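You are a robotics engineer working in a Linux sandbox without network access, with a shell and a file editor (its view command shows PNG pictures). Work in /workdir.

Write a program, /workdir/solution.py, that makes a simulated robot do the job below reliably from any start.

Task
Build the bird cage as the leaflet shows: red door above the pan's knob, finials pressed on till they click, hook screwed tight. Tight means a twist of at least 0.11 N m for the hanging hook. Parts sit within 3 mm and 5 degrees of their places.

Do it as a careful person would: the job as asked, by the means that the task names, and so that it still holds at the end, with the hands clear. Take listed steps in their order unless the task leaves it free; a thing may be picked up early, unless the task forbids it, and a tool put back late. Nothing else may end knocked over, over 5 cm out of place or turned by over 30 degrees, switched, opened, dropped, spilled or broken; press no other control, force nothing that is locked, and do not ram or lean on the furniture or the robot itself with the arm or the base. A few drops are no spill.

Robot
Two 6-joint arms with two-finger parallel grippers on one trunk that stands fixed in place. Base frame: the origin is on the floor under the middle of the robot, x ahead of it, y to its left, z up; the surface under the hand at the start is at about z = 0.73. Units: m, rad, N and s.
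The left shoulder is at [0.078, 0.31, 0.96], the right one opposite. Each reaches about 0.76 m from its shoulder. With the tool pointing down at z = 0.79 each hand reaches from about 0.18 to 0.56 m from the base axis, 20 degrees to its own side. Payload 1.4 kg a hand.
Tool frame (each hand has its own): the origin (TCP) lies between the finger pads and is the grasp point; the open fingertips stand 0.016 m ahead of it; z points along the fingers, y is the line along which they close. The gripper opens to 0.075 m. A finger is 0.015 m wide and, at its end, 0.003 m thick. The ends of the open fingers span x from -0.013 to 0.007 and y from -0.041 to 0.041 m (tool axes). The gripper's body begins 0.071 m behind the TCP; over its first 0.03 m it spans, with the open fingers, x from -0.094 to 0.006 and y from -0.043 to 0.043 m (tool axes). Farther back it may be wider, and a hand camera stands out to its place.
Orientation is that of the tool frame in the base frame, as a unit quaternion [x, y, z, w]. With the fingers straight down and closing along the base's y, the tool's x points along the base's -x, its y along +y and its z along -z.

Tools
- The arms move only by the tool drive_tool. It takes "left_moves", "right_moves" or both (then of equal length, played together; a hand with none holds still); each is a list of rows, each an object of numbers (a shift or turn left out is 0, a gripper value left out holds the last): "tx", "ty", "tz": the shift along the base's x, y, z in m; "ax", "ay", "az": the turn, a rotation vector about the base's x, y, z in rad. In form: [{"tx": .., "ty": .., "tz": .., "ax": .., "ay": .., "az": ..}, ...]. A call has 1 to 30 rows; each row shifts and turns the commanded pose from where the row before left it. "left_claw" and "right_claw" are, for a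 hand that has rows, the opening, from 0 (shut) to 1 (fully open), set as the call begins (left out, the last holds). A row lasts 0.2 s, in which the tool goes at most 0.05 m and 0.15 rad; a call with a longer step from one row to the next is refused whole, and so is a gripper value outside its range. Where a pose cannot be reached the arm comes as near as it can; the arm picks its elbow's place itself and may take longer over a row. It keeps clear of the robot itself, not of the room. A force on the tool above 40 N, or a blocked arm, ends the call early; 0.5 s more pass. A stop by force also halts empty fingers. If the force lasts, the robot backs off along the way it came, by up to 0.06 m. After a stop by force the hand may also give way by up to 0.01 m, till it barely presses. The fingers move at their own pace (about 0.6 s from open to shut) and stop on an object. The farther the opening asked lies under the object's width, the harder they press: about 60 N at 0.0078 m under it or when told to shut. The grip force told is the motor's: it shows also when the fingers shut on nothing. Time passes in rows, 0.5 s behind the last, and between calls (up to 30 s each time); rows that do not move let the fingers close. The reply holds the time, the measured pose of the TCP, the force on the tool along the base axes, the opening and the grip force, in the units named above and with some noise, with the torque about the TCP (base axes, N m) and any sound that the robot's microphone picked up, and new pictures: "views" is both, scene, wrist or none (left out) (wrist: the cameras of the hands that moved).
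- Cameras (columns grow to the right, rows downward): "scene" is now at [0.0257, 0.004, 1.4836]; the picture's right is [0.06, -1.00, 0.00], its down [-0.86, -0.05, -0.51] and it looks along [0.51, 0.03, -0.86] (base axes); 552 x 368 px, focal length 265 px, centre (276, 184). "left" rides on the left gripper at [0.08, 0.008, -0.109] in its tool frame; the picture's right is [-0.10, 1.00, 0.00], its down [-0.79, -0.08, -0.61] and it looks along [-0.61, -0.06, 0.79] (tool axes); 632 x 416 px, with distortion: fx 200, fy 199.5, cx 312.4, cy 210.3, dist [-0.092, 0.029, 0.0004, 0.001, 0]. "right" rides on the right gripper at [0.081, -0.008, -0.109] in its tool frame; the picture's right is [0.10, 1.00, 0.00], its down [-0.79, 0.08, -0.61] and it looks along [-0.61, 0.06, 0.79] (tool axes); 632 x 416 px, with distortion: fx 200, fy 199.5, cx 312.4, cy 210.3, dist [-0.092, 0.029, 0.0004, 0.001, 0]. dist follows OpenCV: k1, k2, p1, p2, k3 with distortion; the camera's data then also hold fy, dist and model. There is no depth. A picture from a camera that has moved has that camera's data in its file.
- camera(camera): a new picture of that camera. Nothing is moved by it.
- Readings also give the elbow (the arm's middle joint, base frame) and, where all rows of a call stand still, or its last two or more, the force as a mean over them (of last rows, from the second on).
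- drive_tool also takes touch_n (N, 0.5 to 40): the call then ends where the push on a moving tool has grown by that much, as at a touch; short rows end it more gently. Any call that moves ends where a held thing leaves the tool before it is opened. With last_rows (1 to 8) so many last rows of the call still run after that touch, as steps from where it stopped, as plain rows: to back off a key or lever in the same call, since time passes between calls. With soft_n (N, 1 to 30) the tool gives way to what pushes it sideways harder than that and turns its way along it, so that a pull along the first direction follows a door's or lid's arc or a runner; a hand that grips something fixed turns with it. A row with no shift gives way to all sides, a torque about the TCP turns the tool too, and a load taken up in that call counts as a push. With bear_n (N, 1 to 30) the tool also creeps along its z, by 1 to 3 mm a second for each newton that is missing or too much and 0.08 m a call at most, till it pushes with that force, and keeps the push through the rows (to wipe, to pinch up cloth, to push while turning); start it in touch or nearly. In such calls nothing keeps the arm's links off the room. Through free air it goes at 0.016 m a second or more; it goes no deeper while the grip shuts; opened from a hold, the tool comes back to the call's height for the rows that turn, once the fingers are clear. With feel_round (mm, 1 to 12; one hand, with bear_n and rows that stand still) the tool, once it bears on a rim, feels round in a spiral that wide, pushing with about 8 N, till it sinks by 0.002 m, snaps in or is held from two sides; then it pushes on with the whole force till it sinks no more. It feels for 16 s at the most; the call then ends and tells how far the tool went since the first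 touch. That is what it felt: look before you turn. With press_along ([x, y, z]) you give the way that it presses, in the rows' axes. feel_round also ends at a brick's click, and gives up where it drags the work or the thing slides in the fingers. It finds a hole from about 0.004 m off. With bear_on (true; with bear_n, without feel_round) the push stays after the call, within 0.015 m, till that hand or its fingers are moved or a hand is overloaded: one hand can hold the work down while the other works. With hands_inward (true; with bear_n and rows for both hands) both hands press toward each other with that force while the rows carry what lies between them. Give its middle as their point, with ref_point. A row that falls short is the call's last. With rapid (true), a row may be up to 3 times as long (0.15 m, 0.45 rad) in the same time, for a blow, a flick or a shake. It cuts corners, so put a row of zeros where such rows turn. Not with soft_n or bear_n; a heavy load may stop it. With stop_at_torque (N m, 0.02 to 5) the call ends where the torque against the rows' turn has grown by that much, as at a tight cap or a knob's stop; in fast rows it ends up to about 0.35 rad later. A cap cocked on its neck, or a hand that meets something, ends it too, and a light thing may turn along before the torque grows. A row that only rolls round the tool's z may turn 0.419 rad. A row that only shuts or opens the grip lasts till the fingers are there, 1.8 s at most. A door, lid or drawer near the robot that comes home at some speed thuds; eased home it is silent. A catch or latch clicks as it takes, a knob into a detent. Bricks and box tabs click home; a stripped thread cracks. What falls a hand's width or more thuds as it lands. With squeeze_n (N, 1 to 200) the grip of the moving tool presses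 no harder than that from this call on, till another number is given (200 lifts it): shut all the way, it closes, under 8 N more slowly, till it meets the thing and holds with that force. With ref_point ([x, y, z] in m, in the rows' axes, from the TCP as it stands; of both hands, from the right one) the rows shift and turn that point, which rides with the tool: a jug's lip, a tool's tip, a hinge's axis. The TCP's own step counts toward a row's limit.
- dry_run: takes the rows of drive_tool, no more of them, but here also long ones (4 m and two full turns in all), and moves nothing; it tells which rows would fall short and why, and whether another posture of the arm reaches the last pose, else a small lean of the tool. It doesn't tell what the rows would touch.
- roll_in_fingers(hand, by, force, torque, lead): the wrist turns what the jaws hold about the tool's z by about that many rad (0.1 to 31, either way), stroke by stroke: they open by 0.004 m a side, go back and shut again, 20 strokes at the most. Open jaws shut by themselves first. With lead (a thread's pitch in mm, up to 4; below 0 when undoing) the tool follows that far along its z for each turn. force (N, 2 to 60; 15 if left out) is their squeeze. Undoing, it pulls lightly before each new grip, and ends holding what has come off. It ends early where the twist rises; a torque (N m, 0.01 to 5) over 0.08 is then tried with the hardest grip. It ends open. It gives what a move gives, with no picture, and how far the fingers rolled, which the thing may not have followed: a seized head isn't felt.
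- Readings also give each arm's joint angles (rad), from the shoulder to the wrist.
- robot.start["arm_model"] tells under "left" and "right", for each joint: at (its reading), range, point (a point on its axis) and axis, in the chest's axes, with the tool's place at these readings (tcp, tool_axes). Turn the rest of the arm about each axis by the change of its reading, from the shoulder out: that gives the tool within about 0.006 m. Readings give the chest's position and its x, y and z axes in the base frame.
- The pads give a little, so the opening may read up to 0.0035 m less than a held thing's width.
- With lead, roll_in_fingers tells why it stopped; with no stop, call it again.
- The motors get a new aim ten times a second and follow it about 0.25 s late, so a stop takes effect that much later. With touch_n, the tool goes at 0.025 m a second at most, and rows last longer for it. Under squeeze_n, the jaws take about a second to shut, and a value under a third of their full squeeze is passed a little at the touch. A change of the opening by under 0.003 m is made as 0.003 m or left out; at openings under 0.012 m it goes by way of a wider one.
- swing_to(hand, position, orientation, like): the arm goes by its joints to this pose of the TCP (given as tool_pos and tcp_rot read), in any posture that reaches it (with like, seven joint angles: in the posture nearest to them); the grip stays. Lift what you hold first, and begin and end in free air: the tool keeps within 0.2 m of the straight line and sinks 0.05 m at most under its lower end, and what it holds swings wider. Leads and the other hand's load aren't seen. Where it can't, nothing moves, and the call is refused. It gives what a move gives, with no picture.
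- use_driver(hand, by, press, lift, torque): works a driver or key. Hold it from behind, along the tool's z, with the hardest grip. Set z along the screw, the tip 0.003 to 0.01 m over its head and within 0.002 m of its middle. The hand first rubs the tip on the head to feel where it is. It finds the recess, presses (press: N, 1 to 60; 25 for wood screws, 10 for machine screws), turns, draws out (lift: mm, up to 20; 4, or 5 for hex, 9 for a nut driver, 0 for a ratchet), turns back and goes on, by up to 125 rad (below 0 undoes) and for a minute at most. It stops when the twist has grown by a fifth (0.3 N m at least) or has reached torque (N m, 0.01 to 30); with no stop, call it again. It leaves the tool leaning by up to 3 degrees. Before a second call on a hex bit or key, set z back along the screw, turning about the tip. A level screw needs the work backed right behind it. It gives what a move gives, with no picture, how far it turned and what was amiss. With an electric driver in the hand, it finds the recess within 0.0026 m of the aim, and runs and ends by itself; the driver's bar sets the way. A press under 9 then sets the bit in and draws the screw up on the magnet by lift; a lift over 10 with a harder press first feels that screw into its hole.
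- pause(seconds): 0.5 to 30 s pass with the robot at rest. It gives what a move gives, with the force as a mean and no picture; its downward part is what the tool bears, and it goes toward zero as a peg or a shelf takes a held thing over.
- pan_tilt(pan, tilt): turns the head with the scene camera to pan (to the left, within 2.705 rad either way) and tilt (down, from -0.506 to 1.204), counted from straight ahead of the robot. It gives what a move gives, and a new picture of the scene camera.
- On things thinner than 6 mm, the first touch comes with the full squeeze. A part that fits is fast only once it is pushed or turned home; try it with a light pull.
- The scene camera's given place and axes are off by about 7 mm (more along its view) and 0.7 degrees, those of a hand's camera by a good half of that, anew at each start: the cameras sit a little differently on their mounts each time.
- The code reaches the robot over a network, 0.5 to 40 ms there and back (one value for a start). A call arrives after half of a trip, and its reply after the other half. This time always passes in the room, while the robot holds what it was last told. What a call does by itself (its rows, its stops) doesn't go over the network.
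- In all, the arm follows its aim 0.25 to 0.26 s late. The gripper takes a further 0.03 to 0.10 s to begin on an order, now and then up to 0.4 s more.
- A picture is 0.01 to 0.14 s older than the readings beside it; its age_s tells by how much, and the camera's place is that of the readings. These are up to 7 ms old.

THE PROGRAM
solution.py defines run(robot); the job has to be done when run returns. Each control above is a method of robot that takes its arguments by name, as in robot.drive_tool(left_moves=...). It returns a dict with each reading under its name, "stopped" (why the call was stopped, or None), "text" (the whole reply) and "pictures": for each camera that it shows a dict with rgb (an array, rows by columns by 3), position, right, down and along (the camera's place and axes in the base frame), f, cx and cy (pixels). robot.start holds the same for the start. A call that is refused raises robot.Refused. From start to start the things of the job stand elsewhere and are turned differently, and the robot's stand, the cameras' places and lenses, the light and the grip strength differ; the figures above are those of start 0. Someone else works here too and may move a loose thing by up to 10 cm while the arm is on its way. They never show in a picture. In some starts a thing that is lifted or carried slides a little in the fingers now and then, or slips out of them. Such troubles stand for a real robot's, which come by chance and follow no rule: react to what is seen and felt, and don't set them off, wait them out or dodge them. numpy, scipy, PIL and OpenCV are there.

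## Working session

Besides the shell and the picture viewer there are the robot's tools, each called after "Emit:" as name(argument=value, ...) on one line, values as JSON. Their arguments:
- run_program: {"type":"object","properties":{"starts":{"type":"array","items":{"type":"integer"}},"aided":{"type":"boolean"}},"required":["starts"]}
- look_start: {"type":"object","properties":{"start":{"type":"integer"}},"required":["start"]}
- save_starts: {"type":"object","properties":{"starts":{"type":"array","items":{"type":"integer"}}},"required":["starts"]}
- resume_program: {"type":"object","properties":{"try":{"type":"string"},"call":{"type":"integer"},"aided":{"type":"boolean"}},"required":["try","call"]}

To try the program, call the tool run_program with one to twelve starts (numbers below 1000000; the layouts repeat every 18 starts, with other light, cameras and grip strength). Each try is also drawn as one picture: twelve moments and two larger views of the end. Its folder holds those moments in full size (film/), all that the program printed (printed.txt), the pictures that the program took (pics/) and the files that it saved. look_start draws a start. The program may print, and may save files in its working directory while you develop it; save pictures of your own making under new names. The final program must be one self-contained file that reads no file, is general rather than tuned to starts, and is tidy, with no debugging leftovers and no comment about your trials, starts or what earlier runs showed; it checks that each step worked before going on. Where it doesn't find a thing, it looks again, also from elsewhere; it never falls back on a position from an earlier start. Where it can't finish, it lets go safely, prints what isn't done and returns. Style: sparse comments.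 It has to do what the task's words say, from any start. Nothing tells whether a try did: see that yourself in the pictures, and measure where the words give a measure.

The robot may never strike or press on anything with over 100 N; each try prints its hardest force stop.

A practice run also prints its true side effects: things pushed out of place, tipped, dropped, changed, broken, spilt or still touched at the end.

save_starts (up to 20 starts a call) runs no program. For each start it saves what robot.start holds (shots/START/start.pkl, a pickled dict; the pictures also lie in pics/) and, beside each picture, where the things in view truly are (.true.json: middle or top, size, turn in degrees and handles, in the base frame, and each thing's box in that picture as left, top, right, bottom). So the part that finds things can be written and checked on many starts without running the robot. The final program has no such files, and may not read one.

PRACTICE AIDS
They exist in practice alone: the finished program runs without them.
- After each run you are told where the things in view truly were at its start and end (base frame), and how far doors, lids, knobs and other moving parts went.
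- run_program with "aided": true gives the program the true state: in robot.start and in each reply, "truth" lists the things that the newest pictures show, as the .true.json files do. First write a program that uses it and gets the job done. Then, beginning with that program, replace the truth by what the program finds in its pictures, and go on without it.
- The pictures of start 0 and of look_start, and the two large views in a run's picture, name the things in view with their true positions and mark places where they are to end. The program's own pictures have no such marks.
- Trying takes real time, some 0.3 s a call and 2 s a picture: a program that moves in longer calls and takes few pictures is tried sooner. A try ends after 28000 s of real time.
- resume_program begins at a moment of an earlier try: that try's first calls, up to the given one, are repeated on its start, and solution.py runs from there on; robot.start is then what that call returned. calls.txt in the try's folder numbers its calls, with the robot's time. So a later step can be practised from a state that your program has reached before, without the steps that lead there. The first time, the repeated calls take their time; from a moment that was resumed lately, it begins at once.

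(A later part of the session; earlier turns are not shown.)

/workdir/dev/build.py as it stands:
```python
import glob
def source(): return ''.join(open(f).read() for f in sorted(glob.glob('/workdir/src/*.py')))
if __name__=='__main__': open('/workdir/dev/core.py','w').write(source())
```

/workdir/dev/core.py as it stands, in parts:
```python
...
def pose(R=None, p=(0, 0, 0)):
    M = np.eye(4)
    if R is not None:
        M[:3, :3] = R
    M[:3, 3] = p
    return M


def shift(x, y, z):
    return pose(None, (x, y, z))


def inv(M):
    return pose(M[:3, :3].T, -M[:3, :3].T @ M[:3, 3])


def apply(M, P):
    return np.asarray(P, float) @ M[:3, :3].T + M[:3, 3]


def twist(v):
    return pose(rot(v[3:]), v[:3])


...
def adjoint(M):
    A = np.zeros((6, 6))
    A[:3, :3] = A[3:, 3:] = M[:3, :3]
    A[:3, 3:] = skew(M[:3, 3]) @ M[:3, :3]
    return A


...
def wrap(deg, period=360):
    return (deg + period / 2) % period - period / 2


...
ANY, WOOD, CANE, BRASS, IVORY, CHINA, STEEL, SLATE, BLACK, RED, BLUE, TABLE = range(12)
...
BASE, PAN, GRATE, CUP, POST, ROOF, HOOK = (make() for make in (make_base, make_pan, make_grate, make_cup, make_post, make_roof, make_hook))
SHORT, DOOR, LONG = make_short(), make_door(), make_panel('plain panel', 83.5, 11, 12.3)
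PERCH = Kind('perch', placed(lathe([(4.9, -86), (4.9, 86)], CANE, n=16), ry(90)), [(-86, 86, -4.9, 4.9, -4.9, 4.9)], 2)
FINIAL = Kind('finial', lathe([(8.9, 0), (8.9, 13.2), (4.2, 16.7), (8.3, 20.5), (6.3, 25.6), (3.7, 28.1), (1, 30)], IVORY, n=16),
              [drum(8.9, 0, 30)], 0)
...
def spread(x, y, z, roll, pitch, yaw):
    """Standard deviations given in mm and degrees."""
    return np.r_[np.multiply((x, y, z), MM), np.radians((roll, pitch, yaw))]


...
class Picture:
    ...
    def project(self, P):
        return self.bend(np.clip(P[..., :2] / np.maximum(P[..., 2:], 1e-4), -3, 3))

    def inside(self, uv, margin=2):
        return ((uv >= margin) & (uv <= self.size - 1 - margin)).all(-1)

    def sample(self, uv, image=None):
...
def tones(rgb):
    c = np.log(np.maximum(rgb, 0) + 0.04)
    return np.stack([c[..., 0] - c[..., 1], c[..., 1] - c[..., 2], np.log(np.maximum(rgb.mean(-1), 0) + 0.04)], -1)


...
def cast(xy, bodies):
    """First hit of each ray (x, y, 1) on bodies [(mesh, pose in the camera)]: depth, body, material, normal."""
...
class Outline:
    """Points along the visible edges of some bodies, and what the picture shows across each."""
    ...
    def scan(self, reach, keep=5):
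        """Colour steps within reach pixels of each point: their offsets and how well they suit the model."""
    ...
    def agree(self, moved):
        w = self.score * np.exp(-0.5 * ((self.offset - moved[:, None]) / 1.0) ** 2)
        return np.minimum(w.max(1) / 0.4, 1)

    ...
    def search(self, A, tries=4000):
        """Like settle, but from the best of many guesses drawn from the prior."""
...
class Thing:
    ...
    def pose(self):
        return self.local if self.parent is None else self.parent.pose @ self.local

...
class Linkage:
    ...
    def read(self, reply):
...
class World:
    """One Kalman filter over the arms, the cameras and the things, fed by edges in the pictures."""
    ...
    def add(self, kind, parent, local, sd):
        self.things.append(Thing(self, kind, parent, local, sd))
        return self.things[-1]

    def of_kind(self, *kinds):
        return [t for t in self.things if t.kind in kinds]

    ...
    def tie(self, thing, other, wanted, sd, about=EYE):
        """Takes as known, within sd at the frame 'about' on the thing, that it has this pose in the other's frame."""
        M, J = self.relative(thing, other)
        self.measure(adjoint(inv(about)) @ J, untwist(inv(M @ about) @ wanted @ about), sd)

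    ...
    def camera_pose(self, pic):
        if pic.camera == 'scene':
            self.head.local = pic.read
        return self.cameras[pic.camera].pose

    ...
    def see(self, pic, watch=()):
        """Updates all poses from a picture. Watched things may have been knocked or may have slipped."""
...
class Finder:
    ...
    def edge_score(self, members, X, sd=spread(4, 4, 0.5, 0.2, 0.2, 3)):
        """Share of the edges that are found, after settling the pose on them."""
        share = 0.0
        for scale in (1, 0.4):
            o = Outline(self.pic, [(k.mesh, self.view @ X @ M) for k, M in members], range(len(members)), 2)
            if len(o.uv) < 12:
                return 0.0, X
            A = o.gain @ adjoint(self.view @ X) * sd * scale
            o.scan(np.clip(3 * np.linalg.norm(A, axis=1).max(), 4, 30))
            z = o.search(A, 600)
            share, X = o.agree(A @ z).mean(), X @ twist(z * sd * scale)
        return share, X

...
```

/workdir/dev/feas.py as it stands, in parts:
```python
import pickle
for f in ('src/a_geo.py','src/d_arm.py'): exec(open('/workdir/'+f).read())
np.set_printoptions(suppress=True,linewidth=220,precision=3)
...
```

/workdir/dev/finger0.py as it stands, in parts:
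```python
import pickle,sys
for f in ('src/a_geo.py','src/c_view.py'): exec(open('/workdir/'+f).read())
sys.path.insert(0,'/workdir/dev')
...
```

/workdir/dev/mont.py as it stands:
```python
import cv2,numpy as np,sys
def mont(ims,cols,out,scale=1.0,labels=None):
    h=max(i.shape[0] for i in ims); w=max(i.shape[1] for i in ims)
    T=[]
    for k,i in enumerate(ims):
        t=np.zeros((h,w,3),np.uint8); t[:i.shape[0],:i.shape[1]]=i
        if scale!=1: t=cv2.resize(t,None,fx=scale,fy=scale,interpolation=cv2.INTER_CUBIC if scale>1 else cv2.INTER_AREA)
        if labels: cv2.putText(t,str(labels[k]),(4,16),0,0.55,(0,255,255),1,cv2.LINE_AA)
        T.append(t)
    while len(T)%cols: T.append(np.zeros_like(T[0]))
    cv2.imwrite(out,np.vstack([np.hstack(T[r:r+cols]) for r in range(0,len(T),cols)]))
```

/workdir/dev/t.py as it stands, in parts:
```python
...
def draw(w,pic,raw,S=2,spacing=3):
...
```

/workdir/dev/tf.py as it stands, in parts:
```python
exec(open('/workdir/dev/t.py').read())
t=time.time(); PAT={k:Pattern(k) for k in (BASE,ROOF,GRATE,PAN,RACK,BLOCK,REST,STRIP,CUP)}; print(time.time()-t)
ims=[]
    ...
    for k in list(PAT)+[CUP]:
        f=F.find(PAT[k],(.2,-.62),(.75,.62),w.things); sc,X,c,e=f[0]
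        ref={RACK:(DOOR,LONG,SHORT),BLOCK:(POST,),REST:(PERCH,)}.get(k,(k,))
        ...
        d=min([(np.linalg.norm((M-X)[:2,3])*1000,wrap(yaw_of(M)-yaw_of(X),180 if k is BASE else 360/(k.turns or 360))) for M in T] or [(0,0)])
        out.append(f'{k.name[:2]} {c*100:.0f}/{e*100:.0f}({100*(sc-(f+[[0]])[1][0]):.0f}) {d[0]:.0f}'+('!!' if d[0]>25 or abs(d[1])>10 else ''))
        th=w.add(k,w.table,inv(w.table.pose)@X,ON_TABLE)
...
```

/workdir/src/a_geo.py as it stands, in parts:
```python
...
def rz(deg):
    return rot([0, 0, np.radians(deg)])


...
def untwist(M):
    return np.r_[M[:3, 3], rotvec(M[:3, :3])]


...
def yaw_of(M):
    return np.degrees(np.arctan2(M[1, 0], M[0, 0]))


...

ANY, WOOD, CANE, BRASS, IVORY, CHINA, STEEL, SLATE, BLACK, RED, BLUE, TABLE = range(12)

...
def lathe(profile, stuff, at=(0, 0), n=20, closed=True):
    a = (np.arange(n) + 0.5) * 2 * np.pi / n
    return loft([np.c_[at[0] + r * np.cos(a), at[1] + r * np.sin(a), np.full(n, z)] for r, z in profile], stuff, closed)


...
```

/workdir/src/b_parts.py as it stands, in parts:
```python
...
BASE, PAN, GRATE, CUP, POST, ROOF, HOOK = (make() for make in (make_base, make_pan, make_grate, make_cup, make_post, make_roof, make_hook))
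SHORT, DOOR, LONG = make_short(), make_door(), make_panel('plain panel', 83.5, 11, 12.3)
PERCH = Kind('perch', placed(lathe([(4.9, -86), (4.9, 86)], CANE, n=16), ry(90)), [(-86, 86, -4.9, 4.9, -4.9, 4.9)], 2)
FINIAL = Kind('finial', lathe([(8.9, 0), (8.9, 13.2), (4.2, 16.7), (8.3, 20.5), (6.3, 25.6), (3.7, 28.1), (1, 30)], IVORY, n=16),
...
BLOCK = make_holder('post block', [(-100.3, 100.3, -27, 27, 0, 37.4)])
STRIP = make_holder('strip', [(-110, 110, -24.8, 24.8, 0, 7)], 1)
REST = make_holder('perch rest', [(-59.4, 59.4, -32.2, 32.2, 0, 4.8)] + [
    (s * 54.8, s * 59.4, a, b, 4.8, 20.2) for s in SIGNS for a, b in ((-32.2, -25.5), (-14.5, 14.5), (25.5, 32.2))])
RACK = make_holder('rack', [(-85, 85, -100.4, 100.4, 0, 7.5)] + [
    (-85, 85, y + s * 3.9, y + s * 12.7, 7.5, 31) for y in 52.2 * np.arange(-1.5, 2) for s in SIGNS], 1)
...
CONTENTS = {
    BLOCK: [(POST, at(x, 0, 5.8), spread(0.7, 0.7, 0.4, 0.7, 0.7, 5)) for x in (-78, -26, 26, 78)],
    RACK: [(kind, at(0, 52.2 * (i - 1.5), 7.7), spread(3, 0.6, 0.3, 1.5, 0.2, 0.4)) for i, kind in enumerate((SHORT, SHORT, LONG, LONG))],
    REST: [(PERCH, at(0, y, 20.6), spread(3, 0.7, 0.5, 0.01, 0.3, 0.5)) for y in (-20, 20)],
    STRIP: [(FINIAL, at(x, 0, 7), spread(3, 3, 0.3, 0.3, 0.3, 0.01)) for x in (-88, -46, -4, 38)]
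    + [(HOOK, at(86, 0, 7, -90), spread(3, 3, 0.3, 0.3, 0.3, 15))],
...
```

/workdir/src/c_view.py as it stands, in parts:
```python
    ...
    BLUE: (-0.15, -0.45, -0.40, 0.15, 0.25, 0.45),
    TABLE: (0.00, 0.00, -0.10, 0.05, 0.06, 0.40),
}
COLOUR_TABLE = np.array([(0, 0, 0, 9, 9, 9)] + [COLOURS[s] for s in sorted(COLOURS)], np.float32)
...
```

View /workdir/v/a.png

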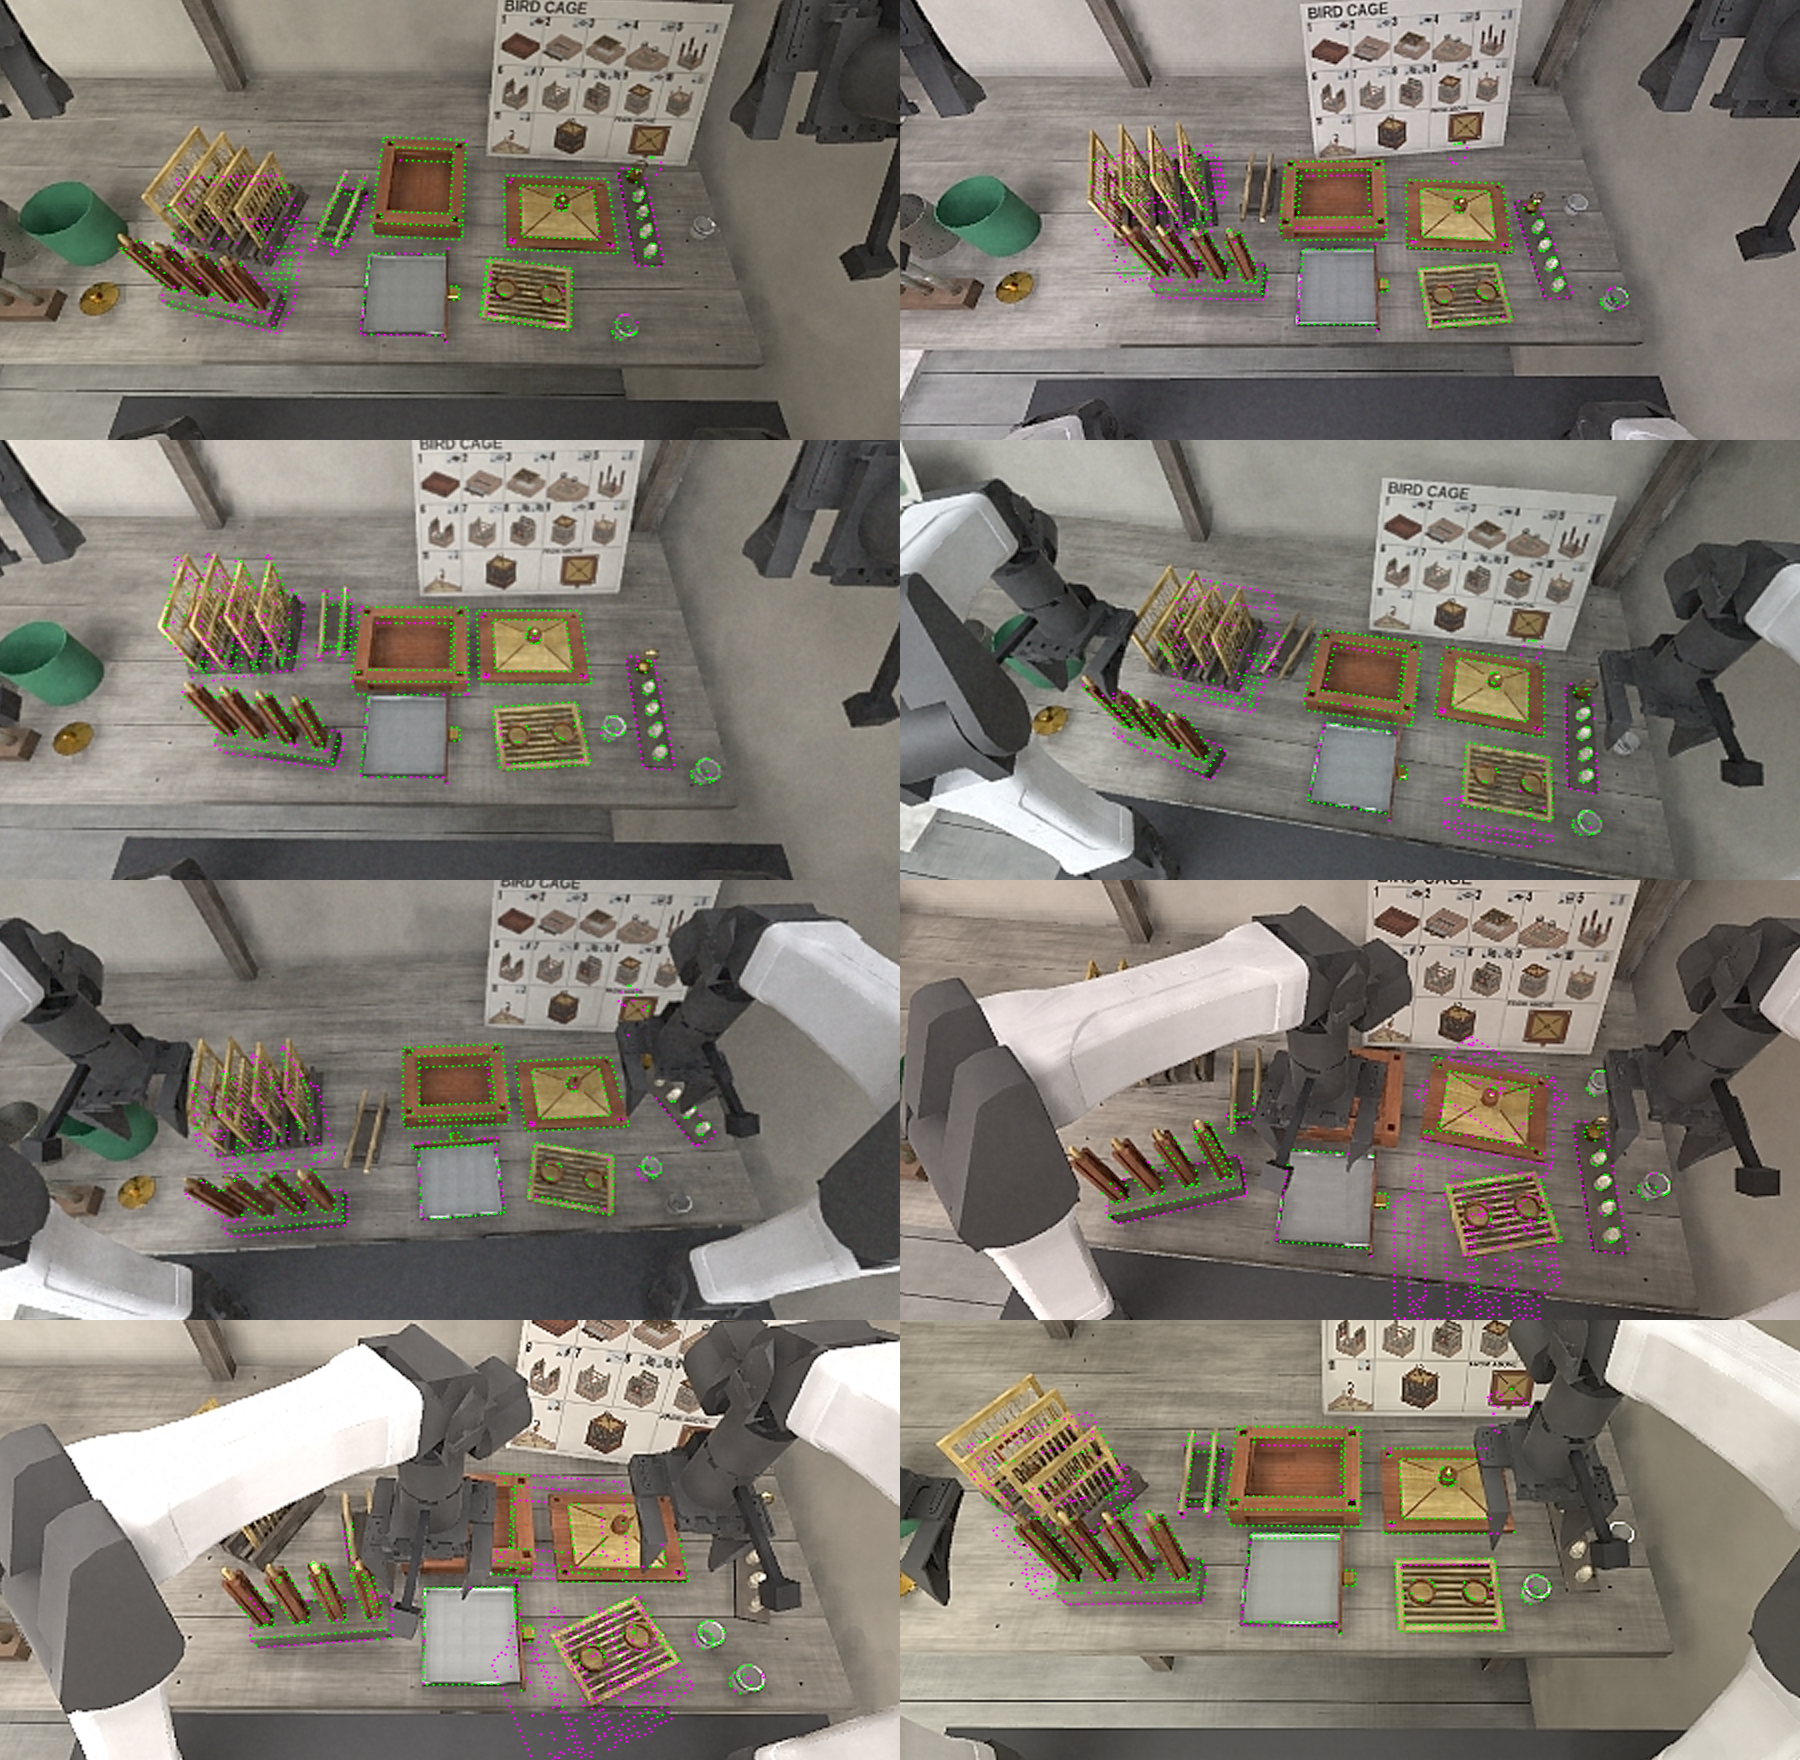

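```bash
cd /workdir && cat > src/f_find.py <<'E'


# ---------------------------------------------------------------- finding things on the table

class Pattern:
    """Coloured points on a thing and on what it holds, and points around it where its main colour must end."""

    def __init__(self, kind):
        self.kind = kind
        self.members = [(kind, EYE)] + [(k, M) for k, M, _ in CONTENTS.get(kind, ())]
        rng = np.random.default_rng(0)
        corners = np.concatenate([apply(M, k.mesh.corners) for k, M in self.members])
        low, high = corners.min(0), corners.max(0)
        points, stuffs = [], []
        for azimuth in range(45, 360, 90):
            eye = pose(rz(azimuth) @ rx(170 if kind is RACK else 155)) @ shift(0, 0, -1)
            seen = apply(inv(eye), corners)
            seen = seen[:, :2] / seen[:, 2:]
            xy = rng.uniform(seen.min(0), seen.max(0), (1500, 2))
            depth, _, stuff, _ = cast(xy, [(k.mesh, inv(eye) @ M) for k, M in self.members])
            points.append(apply(eye, np.c_[xy, np.ones(len(xy))] * depth[:, None]))
            stuffs.append(stuff)
        points, stuffs = np.concatenate(points), np.concatenate(stuffs)
        if kind in (CUP, RACK):
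            stuffs[points[:, 2] < high[2] - (0.0005 if kind is CUP else 0.012)] = ANY
        present = [s for s in np.unique(stuffs) if s not in (ANY, SLATE) and (stuffs == s).sum() > 8]
        share = np.sqrt([(stuffs == s).sum() for s in present])
        pick = np.concatenate([rng.choice(np.flatnonzero(stuffs == s), int(n)) for s, n in zip(present, 100 * share / share.sum())])
        main = present[share.argmax()]
        own = points[stuffs == main]
        around = np.c_[rng.uniform(low[:2] - 0.03, high[:2] + 0.03, (2000, 2)), np.zeros(2000)]
        gap = cdist(around[:, :2], own[:1500, :2]).min(1)
        around = around[(gap > 0.008) & (gap < (0.04 if kind is RACK else 0.02))][:50]
        around[:, 2] = np.percentile(own[:, 2], 80)
        order = rng.permutation(len(pick) + len(around))
        self.points = np.r_[points[pick], around][order]
        self.stuff = np.r_[stuffs[pick], np.full(len(around), main)][order]
        self.outside = order >= len(pick)
        self.size = np.linalg.norm(high[:2] - low[:2]) / 2


class Finder:
    def __init__(self, world, pic):
        self.world, self.pic = world, pic
        self.view = inv(world.camera_pose(pic))
        self.ground = world.table.pose
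        scale = pic.f[0] / (1.15 * (world.camera_pose(pic)[2, 3] - TABLE_Z))
        tone = tones(cv2.GaussianBlur(pic.rgb, (0, 0), 0.7))
        light, chroma = np.ascontiguousarray(tone[..., 2]), tone[..., 0] + 1j * tone[..., 1]

        def bump(size):
            side = min(2 * int(size * scale / 2) + 3, 61)
            return cv2.morphologyEx(light, cv2.MORPH_TOPHAT, cv2.getStructuringElement(cv2.MORPH_ELLIPSE, (side, side)))

        grey = np.clip(2 - np.abs(chroma) / 0.15, 0, 1)
        self.maps = np.zeros((TABLE, ) + light.shape, np.float32)
        for stuff in (WOOD, CANE, BRASS):
            pure = complex(*COLOURS[stuff][:2])
            self.maps[stuff] = np.clip(np.abs(chroma) / abs(pure) / 0.5 - 0.3, 0, 1) * np.exp(-(np.angle(chroma / pure) / 0.45) ** 4)
        self.maps[CANE] *= np.clip(1 + (light - 0.1) / 0.6, 0.2, 1)
        self.maps[CHINA] = grey * np.clip(bump(0.014) / 0.25 - 0.15, 0, 1)
        self.maps[IVORY] = grey * np.clip(bump(0.035) / 0.4 - 0.4, 0, 1)
        self.maps[STEEL] = grey * np.clip((-tone[..., 0] - tone[..., 1]) / 0.08, 0, 1)
        self.maps[:, [0, -1]] = self.maps[:, :, [0, -1]] = 0

    def hidden(self, bodies):
        mask = np.zeros(self.maps.shape[1:], np.uint8)
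        for mesh, M in bodies:
            quads = apply(self.view @ M, mesh.quads)
            for quad in np.rint(self.pic.project(quads[quads[..., 2].min(1) > 0.01])).astype(np.int32):
                cv2.fillConvexPoly(mask, quad, 1)
        return cv2.dilate(mask, np.ones((3, 3))) > 0

    def colour_score(self, pattern, places, count, maps):
        M = self.view @ self.ground
        P, stuff, outside = pattern.points[:count].astype(np.float32), pattern.stuff[:count], pattern.outside[:count]
        label = np.where(outside, -1, stuff)
        groups = (label[:, None] == np.unique(label)).astype(np.float32)
        scores = []
        for part in np.array_split(places.astype(np.float32), len(places) // 8000 + 1):
            c, s = np.cos(np.radians(part[:, 2:])), np.sin(np.radians(part[:, 2:]))
            Q = np.stack([part[:, :1] + c * P[:, 0] - s * P[:, 1], part[:, 1:2] + s * P[:, 0] + c * P[:, 1], P[:, 2] + 0 * c], -1)
            uv = np.clip(np.rint(self.pic.project(apply(M, Q))), 0, self.pic.size - 1).astype(int)
            value = np.where(outside, 1 - self.maps[stuff, uv[..., 1], uv[..., 0]], maps[stuff, uv[..., 1], uv[..., 0]])
            scores.append(np.exp(np.log(value @ (groups / groups.sum(0)) + 0.03) @ groups.mean(0)))
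        return np.concatenate(scores)

    def candidates(self, pattern, low, high, others, keep=10):
        """Best places by colour, within a rectangle and clear of the other things."""
        bodies = [(t.kind.mesh, t.pose) for t in others] + [b for arm in self.world.arms.values() for b in arm.bodies()]
        fine = np.where(self.hidden(bodies), np.minimum(self.maps, 0.15), self.maps)
        coarse = np.array([cv2.blur(cv2.dilate(m, np.ones((3, 3))), (3, 3)) for m in fine])
        step = np.clip(pattern.size / 7, 0.003, 0.011)
        grid = np.stack(np.meshgrid(np.arange(low[0], high[0], step), np.arange(low[1], high[1], step), [0]), -1).reshape(-1, 3)
        grid = grid[self.pic.inside(self.pic.project(apply(self.view @ self.ground, grid)))]
        for thing in others:
            local = apply(inv(thing.pose) @ self.ground, grid)[:, :2]
            grid = grid[~((local > thing.kind.low[:2] - 0.008) & (local < thing.kind.high[:2] + 0.008)).all(1)]
        if not len(grid):
            return []
        turns = pattern.kind.turns
        places = np.concatenate([grid + (0, 0, yaw) for yaw in (np.arange(0, 360 / turns, 10) if turns else [0])])
        places = places[np.argsort(-self.colour_score(pattern, places, 30, coarse))[:8000]]
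        rng, jitter = np.random.default_rng(0), np.array([step, step, 10 * (turns > 0)]) / 2
        for scale, count, maps in ((1, 800, coarse), (0.6, 400, fine), (0.3, 400, fine)):
            places = places[np.argsort(-self.colour_score(pattern, places, None, maps))]
            cells = np.unique(np.floor(places / (jitter * 2 + 1e-9)), axis=0, return_index=True)[1]
            places = places[np.sort(cells)[:count]]
            places = np.r_[places, np.repeat(places, 6, 0) + rng.normal(size=(6 * len(places), 3)) * jitter * scale]
        scores, found = self.colour_score(pattern, places, None, fine), []
        while len(found) < keep and scores.max() > 0.3:
            k = scores.argmax()
            found.append((scores[k], self.ground @ pose(rz(places[k, 2]), np.r_[places[k, :2], 0])))
            scores[(np.linalg.norm(places[:, :2] - places[k, :2], axis=1) < 0.015) & (np.abs(wrap(places[:, 2] - places[k, 2])) < 12)] = 0
        return found

    def edge_score(self, members, X, sd=spread(4, 4, 0.5, 0.2, 0.2, 3)):
        """Share of the edges that are found, after settling the pose on them."""
        share = 0.0
        for scale in (1, 0.4):
            o = Outline(self.pic, [(k.mesh, self.view @ X @ M) for k, M in members], range(len(members)), 2)
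            if len(o.uv) < 12:
                return 0.0, X
            A = o.gain @ adjoint(self.view @ X) * sd * scale
            o.scan(np.clip(3 * np.linalg.norm(A, axis=1).max(), 4, 30))
            z = o.search(A, 600)
            share, X = o.agree(A @ z).mean(), X @ twist(z * sd * scale)
        return share, X

    def find(self, pattern, low, high, others):
        """Score and pose of the likeliest place."""
        found = [(0.0, None, 0, 0)]
        for colour, X in self.candidates(pattern, low, high, others):
            edges, X = self.edge_score(pattern.members, X)
            found.append(((colour + edges) / 2, X, colour, edges))
        return max(found, key=lambda f: f[0])
E
python3 - <<'E'
p='/workdir/dev/tf.py'; s=open(p).read()
s=s.replace("(BASE,ROOF,GRATE,PAN,RACK,BLOCK,REST,STRIP,CUP)","(ROOF,BASE,GRATE,PAN,BLOCK,RACK,REST,STRIP,CUP)")
s=s.replace("f=F.find(PAT[k],(.2,-.62),(.75,.62),w.things); sc,X,c,e=f[0]","""back=max([apply(t.pose,t.kind.mesh.corners)[:,0].max() for t in w.of_kind(BASE,ROOF)]+[0]) if k is CUP else .75
        sc,X,c,e=F.find(PAT[k],(.2,-.62),(back,.62),w.things)
        if X is None: out.append('none'); continue""").replace("({100*(sc-(f+[[0]])[1][0]):.0f})","").replace("d[0]>25","d[0]>33")
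open(p,'w').write(s)
E
python3 dev/tf.py "[20,24,25,18,19,21,22,5,8,9,10,12,14,15,17]"
```

```text
0.10720109939575195
20 6.6s ro 81/89 17 | ba 97/96 15 | gr 51/84 9 | pa 77/55 8 | po 74/77 9 | ra 78/74 16 | pe 31/16 436!! | st 82/68 0 | cu 83/66 13 | cu 62/70 22
24 6.2s ro 89/94 20 | ba 95/91 17 | gr 50/88 16 | pa 76/73 17 | po 80/79 15 | ra 67/63 22 | pe 30/24 323!! | st 83/68 0 | cu 59/61 15 | cu 56/29 570!!
25 6.4s ro 87/90 16 | ba 97/91 17 | gr 55/81 10 | pa 72/69 9 | po 71/78 12 | ra 72/66 22 | pe 30/19 518!! | st 86/63 0 | cu 95/76 13 | cu 80/87 14
18 7.1s ro 94/92 4 | ba 96/96 6 | gr 60/79 4 | pa 83/75 6 | po 81/85 6 | ra 76/73 8 | pe 35/70 3 | st 89/66 0 | cu 79/81 1 | cu 74/58 1
19 6.3s ro 89/92 3 | ba 97/88 2 | gr 53/81 4 | pa 75/72 3 | po 74/83 4 | ra 73/77 3 | pe 32/24 602!! | st 81/65 0 | cu 103/66 6 | cu 82/74 5
21 6.5s ro 92/92 3 | ba 98/95 6 | gr 59/89 4 | pa 80/66 7 | po 77/76 7 | ra 73/83 7 | pe 37/75 9 | st 88/67 0 | cu 99/81 2 | cu 84/73 3
22 6.5s ro 91/91 18 | ba 95/93 12 | gr 61/79 14 | pa 80/72 12 | po 77/82 6 | ra 82/78 7 | pe 33/74 14 | st 89/66 0 | cu 89/79 17 | cu 87/50 21
5 6.0s ro 83/93 14 | ba 98/92 16 | gr 46/87 15 | pa 75/73 16 | po 67/72 20 | ra 58/70 22 | pe 30/31 252!! | st 86/69 0 | cu 87/90 15 | cu 55/43 11
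8 6.8s ro 77/74 32 | ba 99/90 31 | gr 56/86 25 | pa 79/67 23 | po 80/79 23 | ra 63/62 26 | pe 36/15 458!! | st 55/41 0 | cu 97/64 30 | cu 82/65 27
9 5.3s ro 79/93 2 | ba 97/95 3 | gr 45/89 3 | pa 86/71 4 | po 71/82 8 | ra 62/68 9 | pe 30/19 427!! | st 56/36 0 | cu 74/65 5 | cu 70/44 5
10 5.5s ro 62/67 7 | ba 97/87 7 | gr 56/80 6 | pa 83/69 5 | po 79/85 4 | ra 70/70 8 | none | st 54/40 0 | cu 73/48 8 | cu 72/43 76!!
12 5.1s ro 84/92 5 | ba 95/94 5 | gr 47/84 4 | pa 81/74 4 | po 83/84 7 | ra 72/76 8 | none | st 61/33 0 | cu 86/65 5 | cu 57/43 129!!
14 5.6s ro 87/93 13 | ba 94/96 14 | gr 58/86 12 | pa 85/77 13 | po 80/86 13 | ra 74/74 17 | pe 32/20 483!! | st 87/65 0 | cu 99/88 12 | cu 97/86 11
15 5.1s ro 60/64 11 | ba 96/92 11 | gr 48/91 11 | pa 79/65 13 | po 79/83 16 | ra 59/59 20 | none | st 44/27 0 | cu 91/68 12 | cu 68/45 19
17 5.6s ro 74/70 15 | ba 96/98 15 | gr 61/83 13 | pa 86/77 12 | po 80/85 14 | ra 89/61 15 | pe 31/71 16 | st 54/35 0 | cu 98/86 14 | cu 73/41 17
```

```bash
cd /workdir && python3 - <<'E'
p='/workdir/src/f_find.py'; s=open(p).read()
s=s.replace("""        self.maps[CANE] *= np.clip(1 + (light - 0.1) / 0.6, 0.2, 1)
""","")
s=s.replace("/ abs(pure) / 0.5 - 0.3, 0, 1)","/ abs(pure) / 0.4 - 0.3, 0, 1)")
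open(p,'w').write(s)
E
python3 dev/tf.py "[20,24,25,18,19,21,22,5,8,9,10,12,14,15,17]" | cut -d'|' -f 3,5,6,7,9,10; python3 - <<'E'
exec(open('/workdir/dev/t.py').read())
L=pickle.load(open('runs/004_start1/log.pkl','rb')); V,P,D=pickle.load(open('dev/ba3.pkl','rb'))
for name in ('perch','long','post','hook','finial','cup'):
  T=[]
  for i,c,C in V[::3]:
    if c=='scene': continue
    pic=Picture(c,L[i][2]['pictures'][c]); K={'perch':PERCH,'long':LONG,'post':POST,'hook':HOOK,'finial':FINIAL,'cup':CUP}[name]
    for n,X in P:
        if n==name:
            o=Outline(pic,[(K.mesh,inv(C)@X)],[0],4)
            if len(o.uv)>20 and o.P[:,2].mean()<.3:
                for sg,k in ((-1,0),(1,1)):
                    m=(o.stuff[k]==K.mesh.stuff[0])&o.step; T.append(tones(pic.sample(o.uv[m]+sg*2*o.normal[m])))
  if T: print(name,np.percentile(np.concatenate(T),[25,50,75],axis=0).T.round(2).tolist())
E
```

```text
0.0832819938659668
 gr 79/85 10 | po 79/78 9 | ra 87/72 17 | pe 54/21 432!! | cu 83/66 13 | cu 62/70 22
 gr 78/87 16 | po 85/79 15 | ra 88/62 22 | pe 52/20 482!! | cu 59/61 15 | cu 55/31 608!!
 gr 83/77 10 | po 76/78 12 | ra 81/70 19 | pe 48/19 518!! | cu 95/76 13 | cu 80/87 14
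 gr 79/79 4 | po 86/85 6 | ra 92/71 6 | pe 53/69 4 | cu 79/81 1 | cu 74/58 1
 gr 81/81 4 | po 83/83 4 | ra 93/76 3 | pe 50/68 2 | cu 103/66 6 | cu 82/74 5
 gr 82/89 4 | po 81/73 7 | ra 90/84 9 | pe 55/74 11 | cu 99/81 2 | cu 84/73 3
 gr 85/80 14 | po 81/82 6 | ra 88/78 6 | pe 53/20 450!! | cu 89/79 17 | cu 87/50 21
 gr 81/86 15 | po 74/72 20 | ra 83/68 24 | pe 45/66 19 | cu 87/90 15 | cu 55/45 527!!
 gr 84/85 25 | po 84/79 22 | ra 89/63 32 | pe 53/63 27 | cu 97/64 30 | cu 82/65 27
 gr 79/89 3 | po 81/83 8 | ra 88/67 9 | pe 54/21 425!! | cu 74/65 5 | cu 70/44 5
 gr 84/80 6 | po 87/85 4 | ra 93/69 9 | pe 53/18 482!! | cu 73/48 8 | cu 72/43 76!!
 gr 75/84 4 | po 89/84 7 | ra 85/75 8 | pe 53/19 469!! | cu 86/65 5 | cu 57/43 129!!
 gr 86/86 12 | po 86/86 13 | ra 89/74 17 | pe 54/68 23 | cu 99/88 12 | cu 97/86 11
 gr 77/91 11 | po 85/84 16 | ra 94/55 18 | pe 53/18 504!! | cu 91/68 12 | cu 68/45 19
 gr 82/84 13 | po 87/85 14 | ra 91/62 15 | pe 51/69 18 | cu 98/86 14 | cu 73/41 17
perch [[0.11, 0.12, 0.14], [0.23, 0.24, 0.27], [-0.42, -0.1, 0.03]]
long [[0.12, 0.14, 0.17], [0.35, 0.43, 0.49], [-0.66, -0.32, -0.04]]
post [[0.34, 0.43, 0.47], [0.16, 0.27, 0.33], [-1.2, -0.86, -0.59]]
hook [[0.21, 0.24, 0.26], [0.63, 0.74, 0.87], [-0.82, -0.65, -0.36]]
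finial [[0.01, 0.02, 0.02], [0.05, 0.06, 0.07], [-0.06, 0.22, 0.44]]
cup [[-0.03, -0.02, -0.01], [-0.06, -0.05, -0.02], [0.04, 0.4, 0.58]]
```

```bash
cd /workdir && python3 - <<'E'
def sub(p,*pairs):
    p='/workdir/src/'+p; s=open(p).read()
    for a,b in zip(pairs[::2],pairs[1::2]):
        assert a in s,a
        s=s.replace(a,b)
    open(p,'w').write(s)
sub('a_geo.py','RED, BLUE, TABLE = range(12)','RED, BLUE, BEECH = range(12)')
sub('c_view.py','    TABLE: (0.00, 0.00, -0.10, 0.05, 0.06, 0.40),','    BEECH: (0.14, 0.28, 0.00, 0.06, 0.08, 0.55),')
sub('b_parts.py','lathe([(4.9, -86), (4.9, 86)], CANE, n=16)','lathe([(4.9, -86), (4.9, 86)], BEECH, n=16)')
sub('f_find.py','np.zeros((TABLE, ) + light.shape','np.zeros((len(COLOUR_TABLE),) + light.shape','for stuff in (WOOD, CANE, BRASS):','for stuff in (WOOD, CANE, BRASS, BEECH):')
open('/workdir/dev/sub.py','w').write('''def sub(p,*pairs):
    p='/workdir/src/'+p if '/' not in p else p; s=open(p).read()
    for a,b in zip(pairs[::2],pairs[1::2]):
        assert a in s,a
        s=s.replace(a,b)
    open(p,'w').write(s)
''')
E
python3 dev/tf.py "[20,24,25,18,19,21,22,5,8,9,10,12,14,15,17]" | cut -d'|' -f 7 | tr '\n' ' '
cat > dev/te.py <<'E'
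exec(open('/workdir/dev/t.py').read())
L=pickle.load(open('runs/004_start1/log.pkl','rb')); V,P,D=pickle.load(open('dev/ba3.pkl','rb')); V={(i,c):C for i,c,C in V}
st=L[0][2]; w=World(st); pic=Picture('scene',st['pictures']['scene']); F=Finder(w,pic)
for k in (ROOF,BASE,GRATE,PAN,BLOCK,RACK,REST,STRIP,CUP,CUP):
    sc,X,c,e=F.find(Pattern(k),(.2,-.62),(.58 if k is CUP else .75,.62),w.things)
    if k is BASE and yaw_of(X)>0: X=X@pose(rz(180))
    Mc=inv(w.cameras['scene'].pose)@X
    th=w.add(k,w.table,inv(w.table.pose)@X,spread(25,25,.2,.1,.1,4))
    for kk,M,sd in CONTENTS.get(k,()): w.add(kk,th,M,sd)
    w.tie(th,w.cameras['scene'],Mc,spread(3,3,3,2,2,2))
w.see(pic); ims=[draw(w,pic,st['pictures']['scene']['rgb'],1)]
for i,(n,kw,o) in enumerate(L):
    for a in w.arms.values(): a.read(o)
    for c,d in o['pictures'].items() if 'pictures' in o else ():
        if c=='scene': continue
        pic=Picture(c,d); before=w.cameras[c].pose; t=time.time(); w.see(pic); t=time.time()-t
        e=untwist(inv(before)@w.cameras[c].pose); b=w.of_kind(BASE)[0]
        r=untwist(inv(inv(P[0][1])@V[i,c])@inv(b.pose)@w.cameras[c].pose) if (i,c) in V else np.zeros(6)
        if i%3==0 or i<3: print(i,c[0],'%.2fs inn %.1fmm %.2fdeg  vsBA %.1fmm %.2fdeg'%(t,np.linalg.norm(e[:3])*1000,np.degrees(np.linalg.norm(e[3:])),np.linalg.norm(r[:3])*1000,np.degrees(np.linalg.norm(r[3:]))),' '.join(f'{x.kind.name[:3]}{x.fit*100:.0f}' for x in w.things if x.points>60))
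        if i in eval(sys.argv[1]): ims.append(draw(w,pic,d['rgb'],1,4))
for a in w.arms.values(): print(np.degrees(a.errors))
mont(ims[1:],3,'v/a.png',1)
E
python3 dev/te.py "[0,8,19,27,38,53,68,72]"
```

```text
0.09073352813720703  pe 94/78 16   pe 98/80 20   pe 95/80 15   pe 99/78 6   pe 99/78 2   pe 98/84 9   pe 99/83 9   pe 95/80 17   pe 98/73 29   pe 98/81 6   pe 98/69 4   pe 99/73 7   pe 100/78 16   pe 98/83 18   pe 100/80 16  0 r 0.24s inn 3.7mm 4.18deg  vsBA 4.5mm 0.32deg roo86 bas90 gra91 pan61 rac66
0 l 0.21s inn 4.6mm 2.98deg  vsBA 3.7mm 0.36deg roo93 bas94 gra81 pan67 pos61 pos86 pos85 pos87 pos78 rac60 pla81
1 r 0.19s inn 8.3mm 0.49deg  vsBA 2.2mm 0.21deg roo96 bas90 gra95 pan78 rac81 str65 cup71 cup79
2 r 0.11s inn 2.2mm 1.02deg  vsBA 1.6mm 0.19deg roo95 gra87 cup79 cup77
3 r 0.13s inn 2.3mm 0.46deg  vsBA 1.3mm 0.15deg roo93 bas96 gra93 str65 cup68
6 r 0.08s inn 0.0mm 0.02deg  vsBA 0.0mm 0.00deg roo92 bas89 gra92 str63 cup71
9 r 0.18s inn 1.5mm 0.23deg  vsBA 0.7mm 0.11deg roo91 bas88 gra83 pan86 str67 cup71
12 r 0.14s inn 0.6mm 0.51deg  vsBA 0.3mm 0.09deg roo97 bas89 gra87 pan62
15 r 0.18s inn 1.4mm 0.26deg  vsBA 0.3mm 0.04deg roo93 bas83 gra92 pan70 pos69 pos92 pos95 pos97 rac74
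18 r 0.17s inn 1.3mm 0.30deg  vsBA 0.4mm 0.07deg bas84 gra71 pan75 rac75
21 r 0.17s inn 1.5mm 0.19deg  vsBA 0.3mm 0.03deg bas72 pan62 rac42
24 r 0.12s inn 1.2mm 0.42deg  vsBA 0.6mm 0.06deg roo94 bas90 sho85
27 r 0.05s inn 1.6mm 0.25deg  vsBA 1.7mm 0.38deg str55
30 r 0.11s inn 1.1mm 0.25deg  vsBA 0.5mm 0.04deg roo93 bas86 hoo88
33 r 0.07s inn 1.0mm 0.25deg  vsBA 0.8mm 0.11deg roo95 str61
36 l 0.21s inn 8.8mm 0.49deg  vsBA 0.5mm 0.06deg roo91 bas90 gra94 pan74 pos87 pos89 pos91 rac72 pla92 pla94 per46
39 l 0.14s inn 0.6mm 0.29deg  vsBA 0.3mm 0.05deg roo92 bas95 pan72 pos92 pos85 pos87 rac70 sho86 pla90
51 l 0.13s inn 1.1mm 0.14deg  vsBA 1.2mm 0.24deg bas84 pos58 pos56 pos54 pos60 rac65 per49 per97 per95
54 l 0.15s inn 0.2mm 0.09deg  vsBA 0.4mm 0.04deg bas94 rac70 sho89 sho85 pla78 per56
57 l 0.19s inn 0.9mm 0.17deg  vsBA 1.3mm 0.09deg bas90 gra84 pos58 pos69 pos72 pos69 rac48 sho88 sho82 pla77 pla64
60 l 0.07s inn 0.3mm 0.10deg  vsBA 1.1mm 0.13deg rac53 pla80 pla89
63 l 0.09s inn 0.5mm 0.12deg  vsBA 0.7mm 0.14deg bas89 gra71 pan72
66 l 0.14s inn 1.6mm 0.11deg  vsBA 0.4mm 0.08deg roo91 bas85 rac59 sho82 per81
69 l 0.09s inn 0.6mm 0.09deg  vsBA 0.7mm 0.11deg roo94 bas94 gra93 pan81
72 l 0.14s inn 0.9mm 0.11deg  vsBA 0.8mm 0.15deg roo93 bas88 gra93 pan87 pos95 rac63
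[[-1.26 -0.51  0.04 -0.85  2.   -2.38]
 [-0.1  -0.33  0.07  0.01  0.03 -0.19]
 [ 0.    0.1  -0.05  0.45  0.24 -0.01]
 [ 0.01  0.05 -0.04  0.02 -0.18  0.11]]
[[-1.7   1.15 -0.33  0.55  3.11 -3.79]
 [-0.11  0.59  0.13  0.34 -0.15 -0.2 ]
 [ 0.   -0.05  0.01  0.67 -0.01 -0.  ]
 [-0.12 -0.11 -0.08 -0.09 -0.02  0.1 ]]
```

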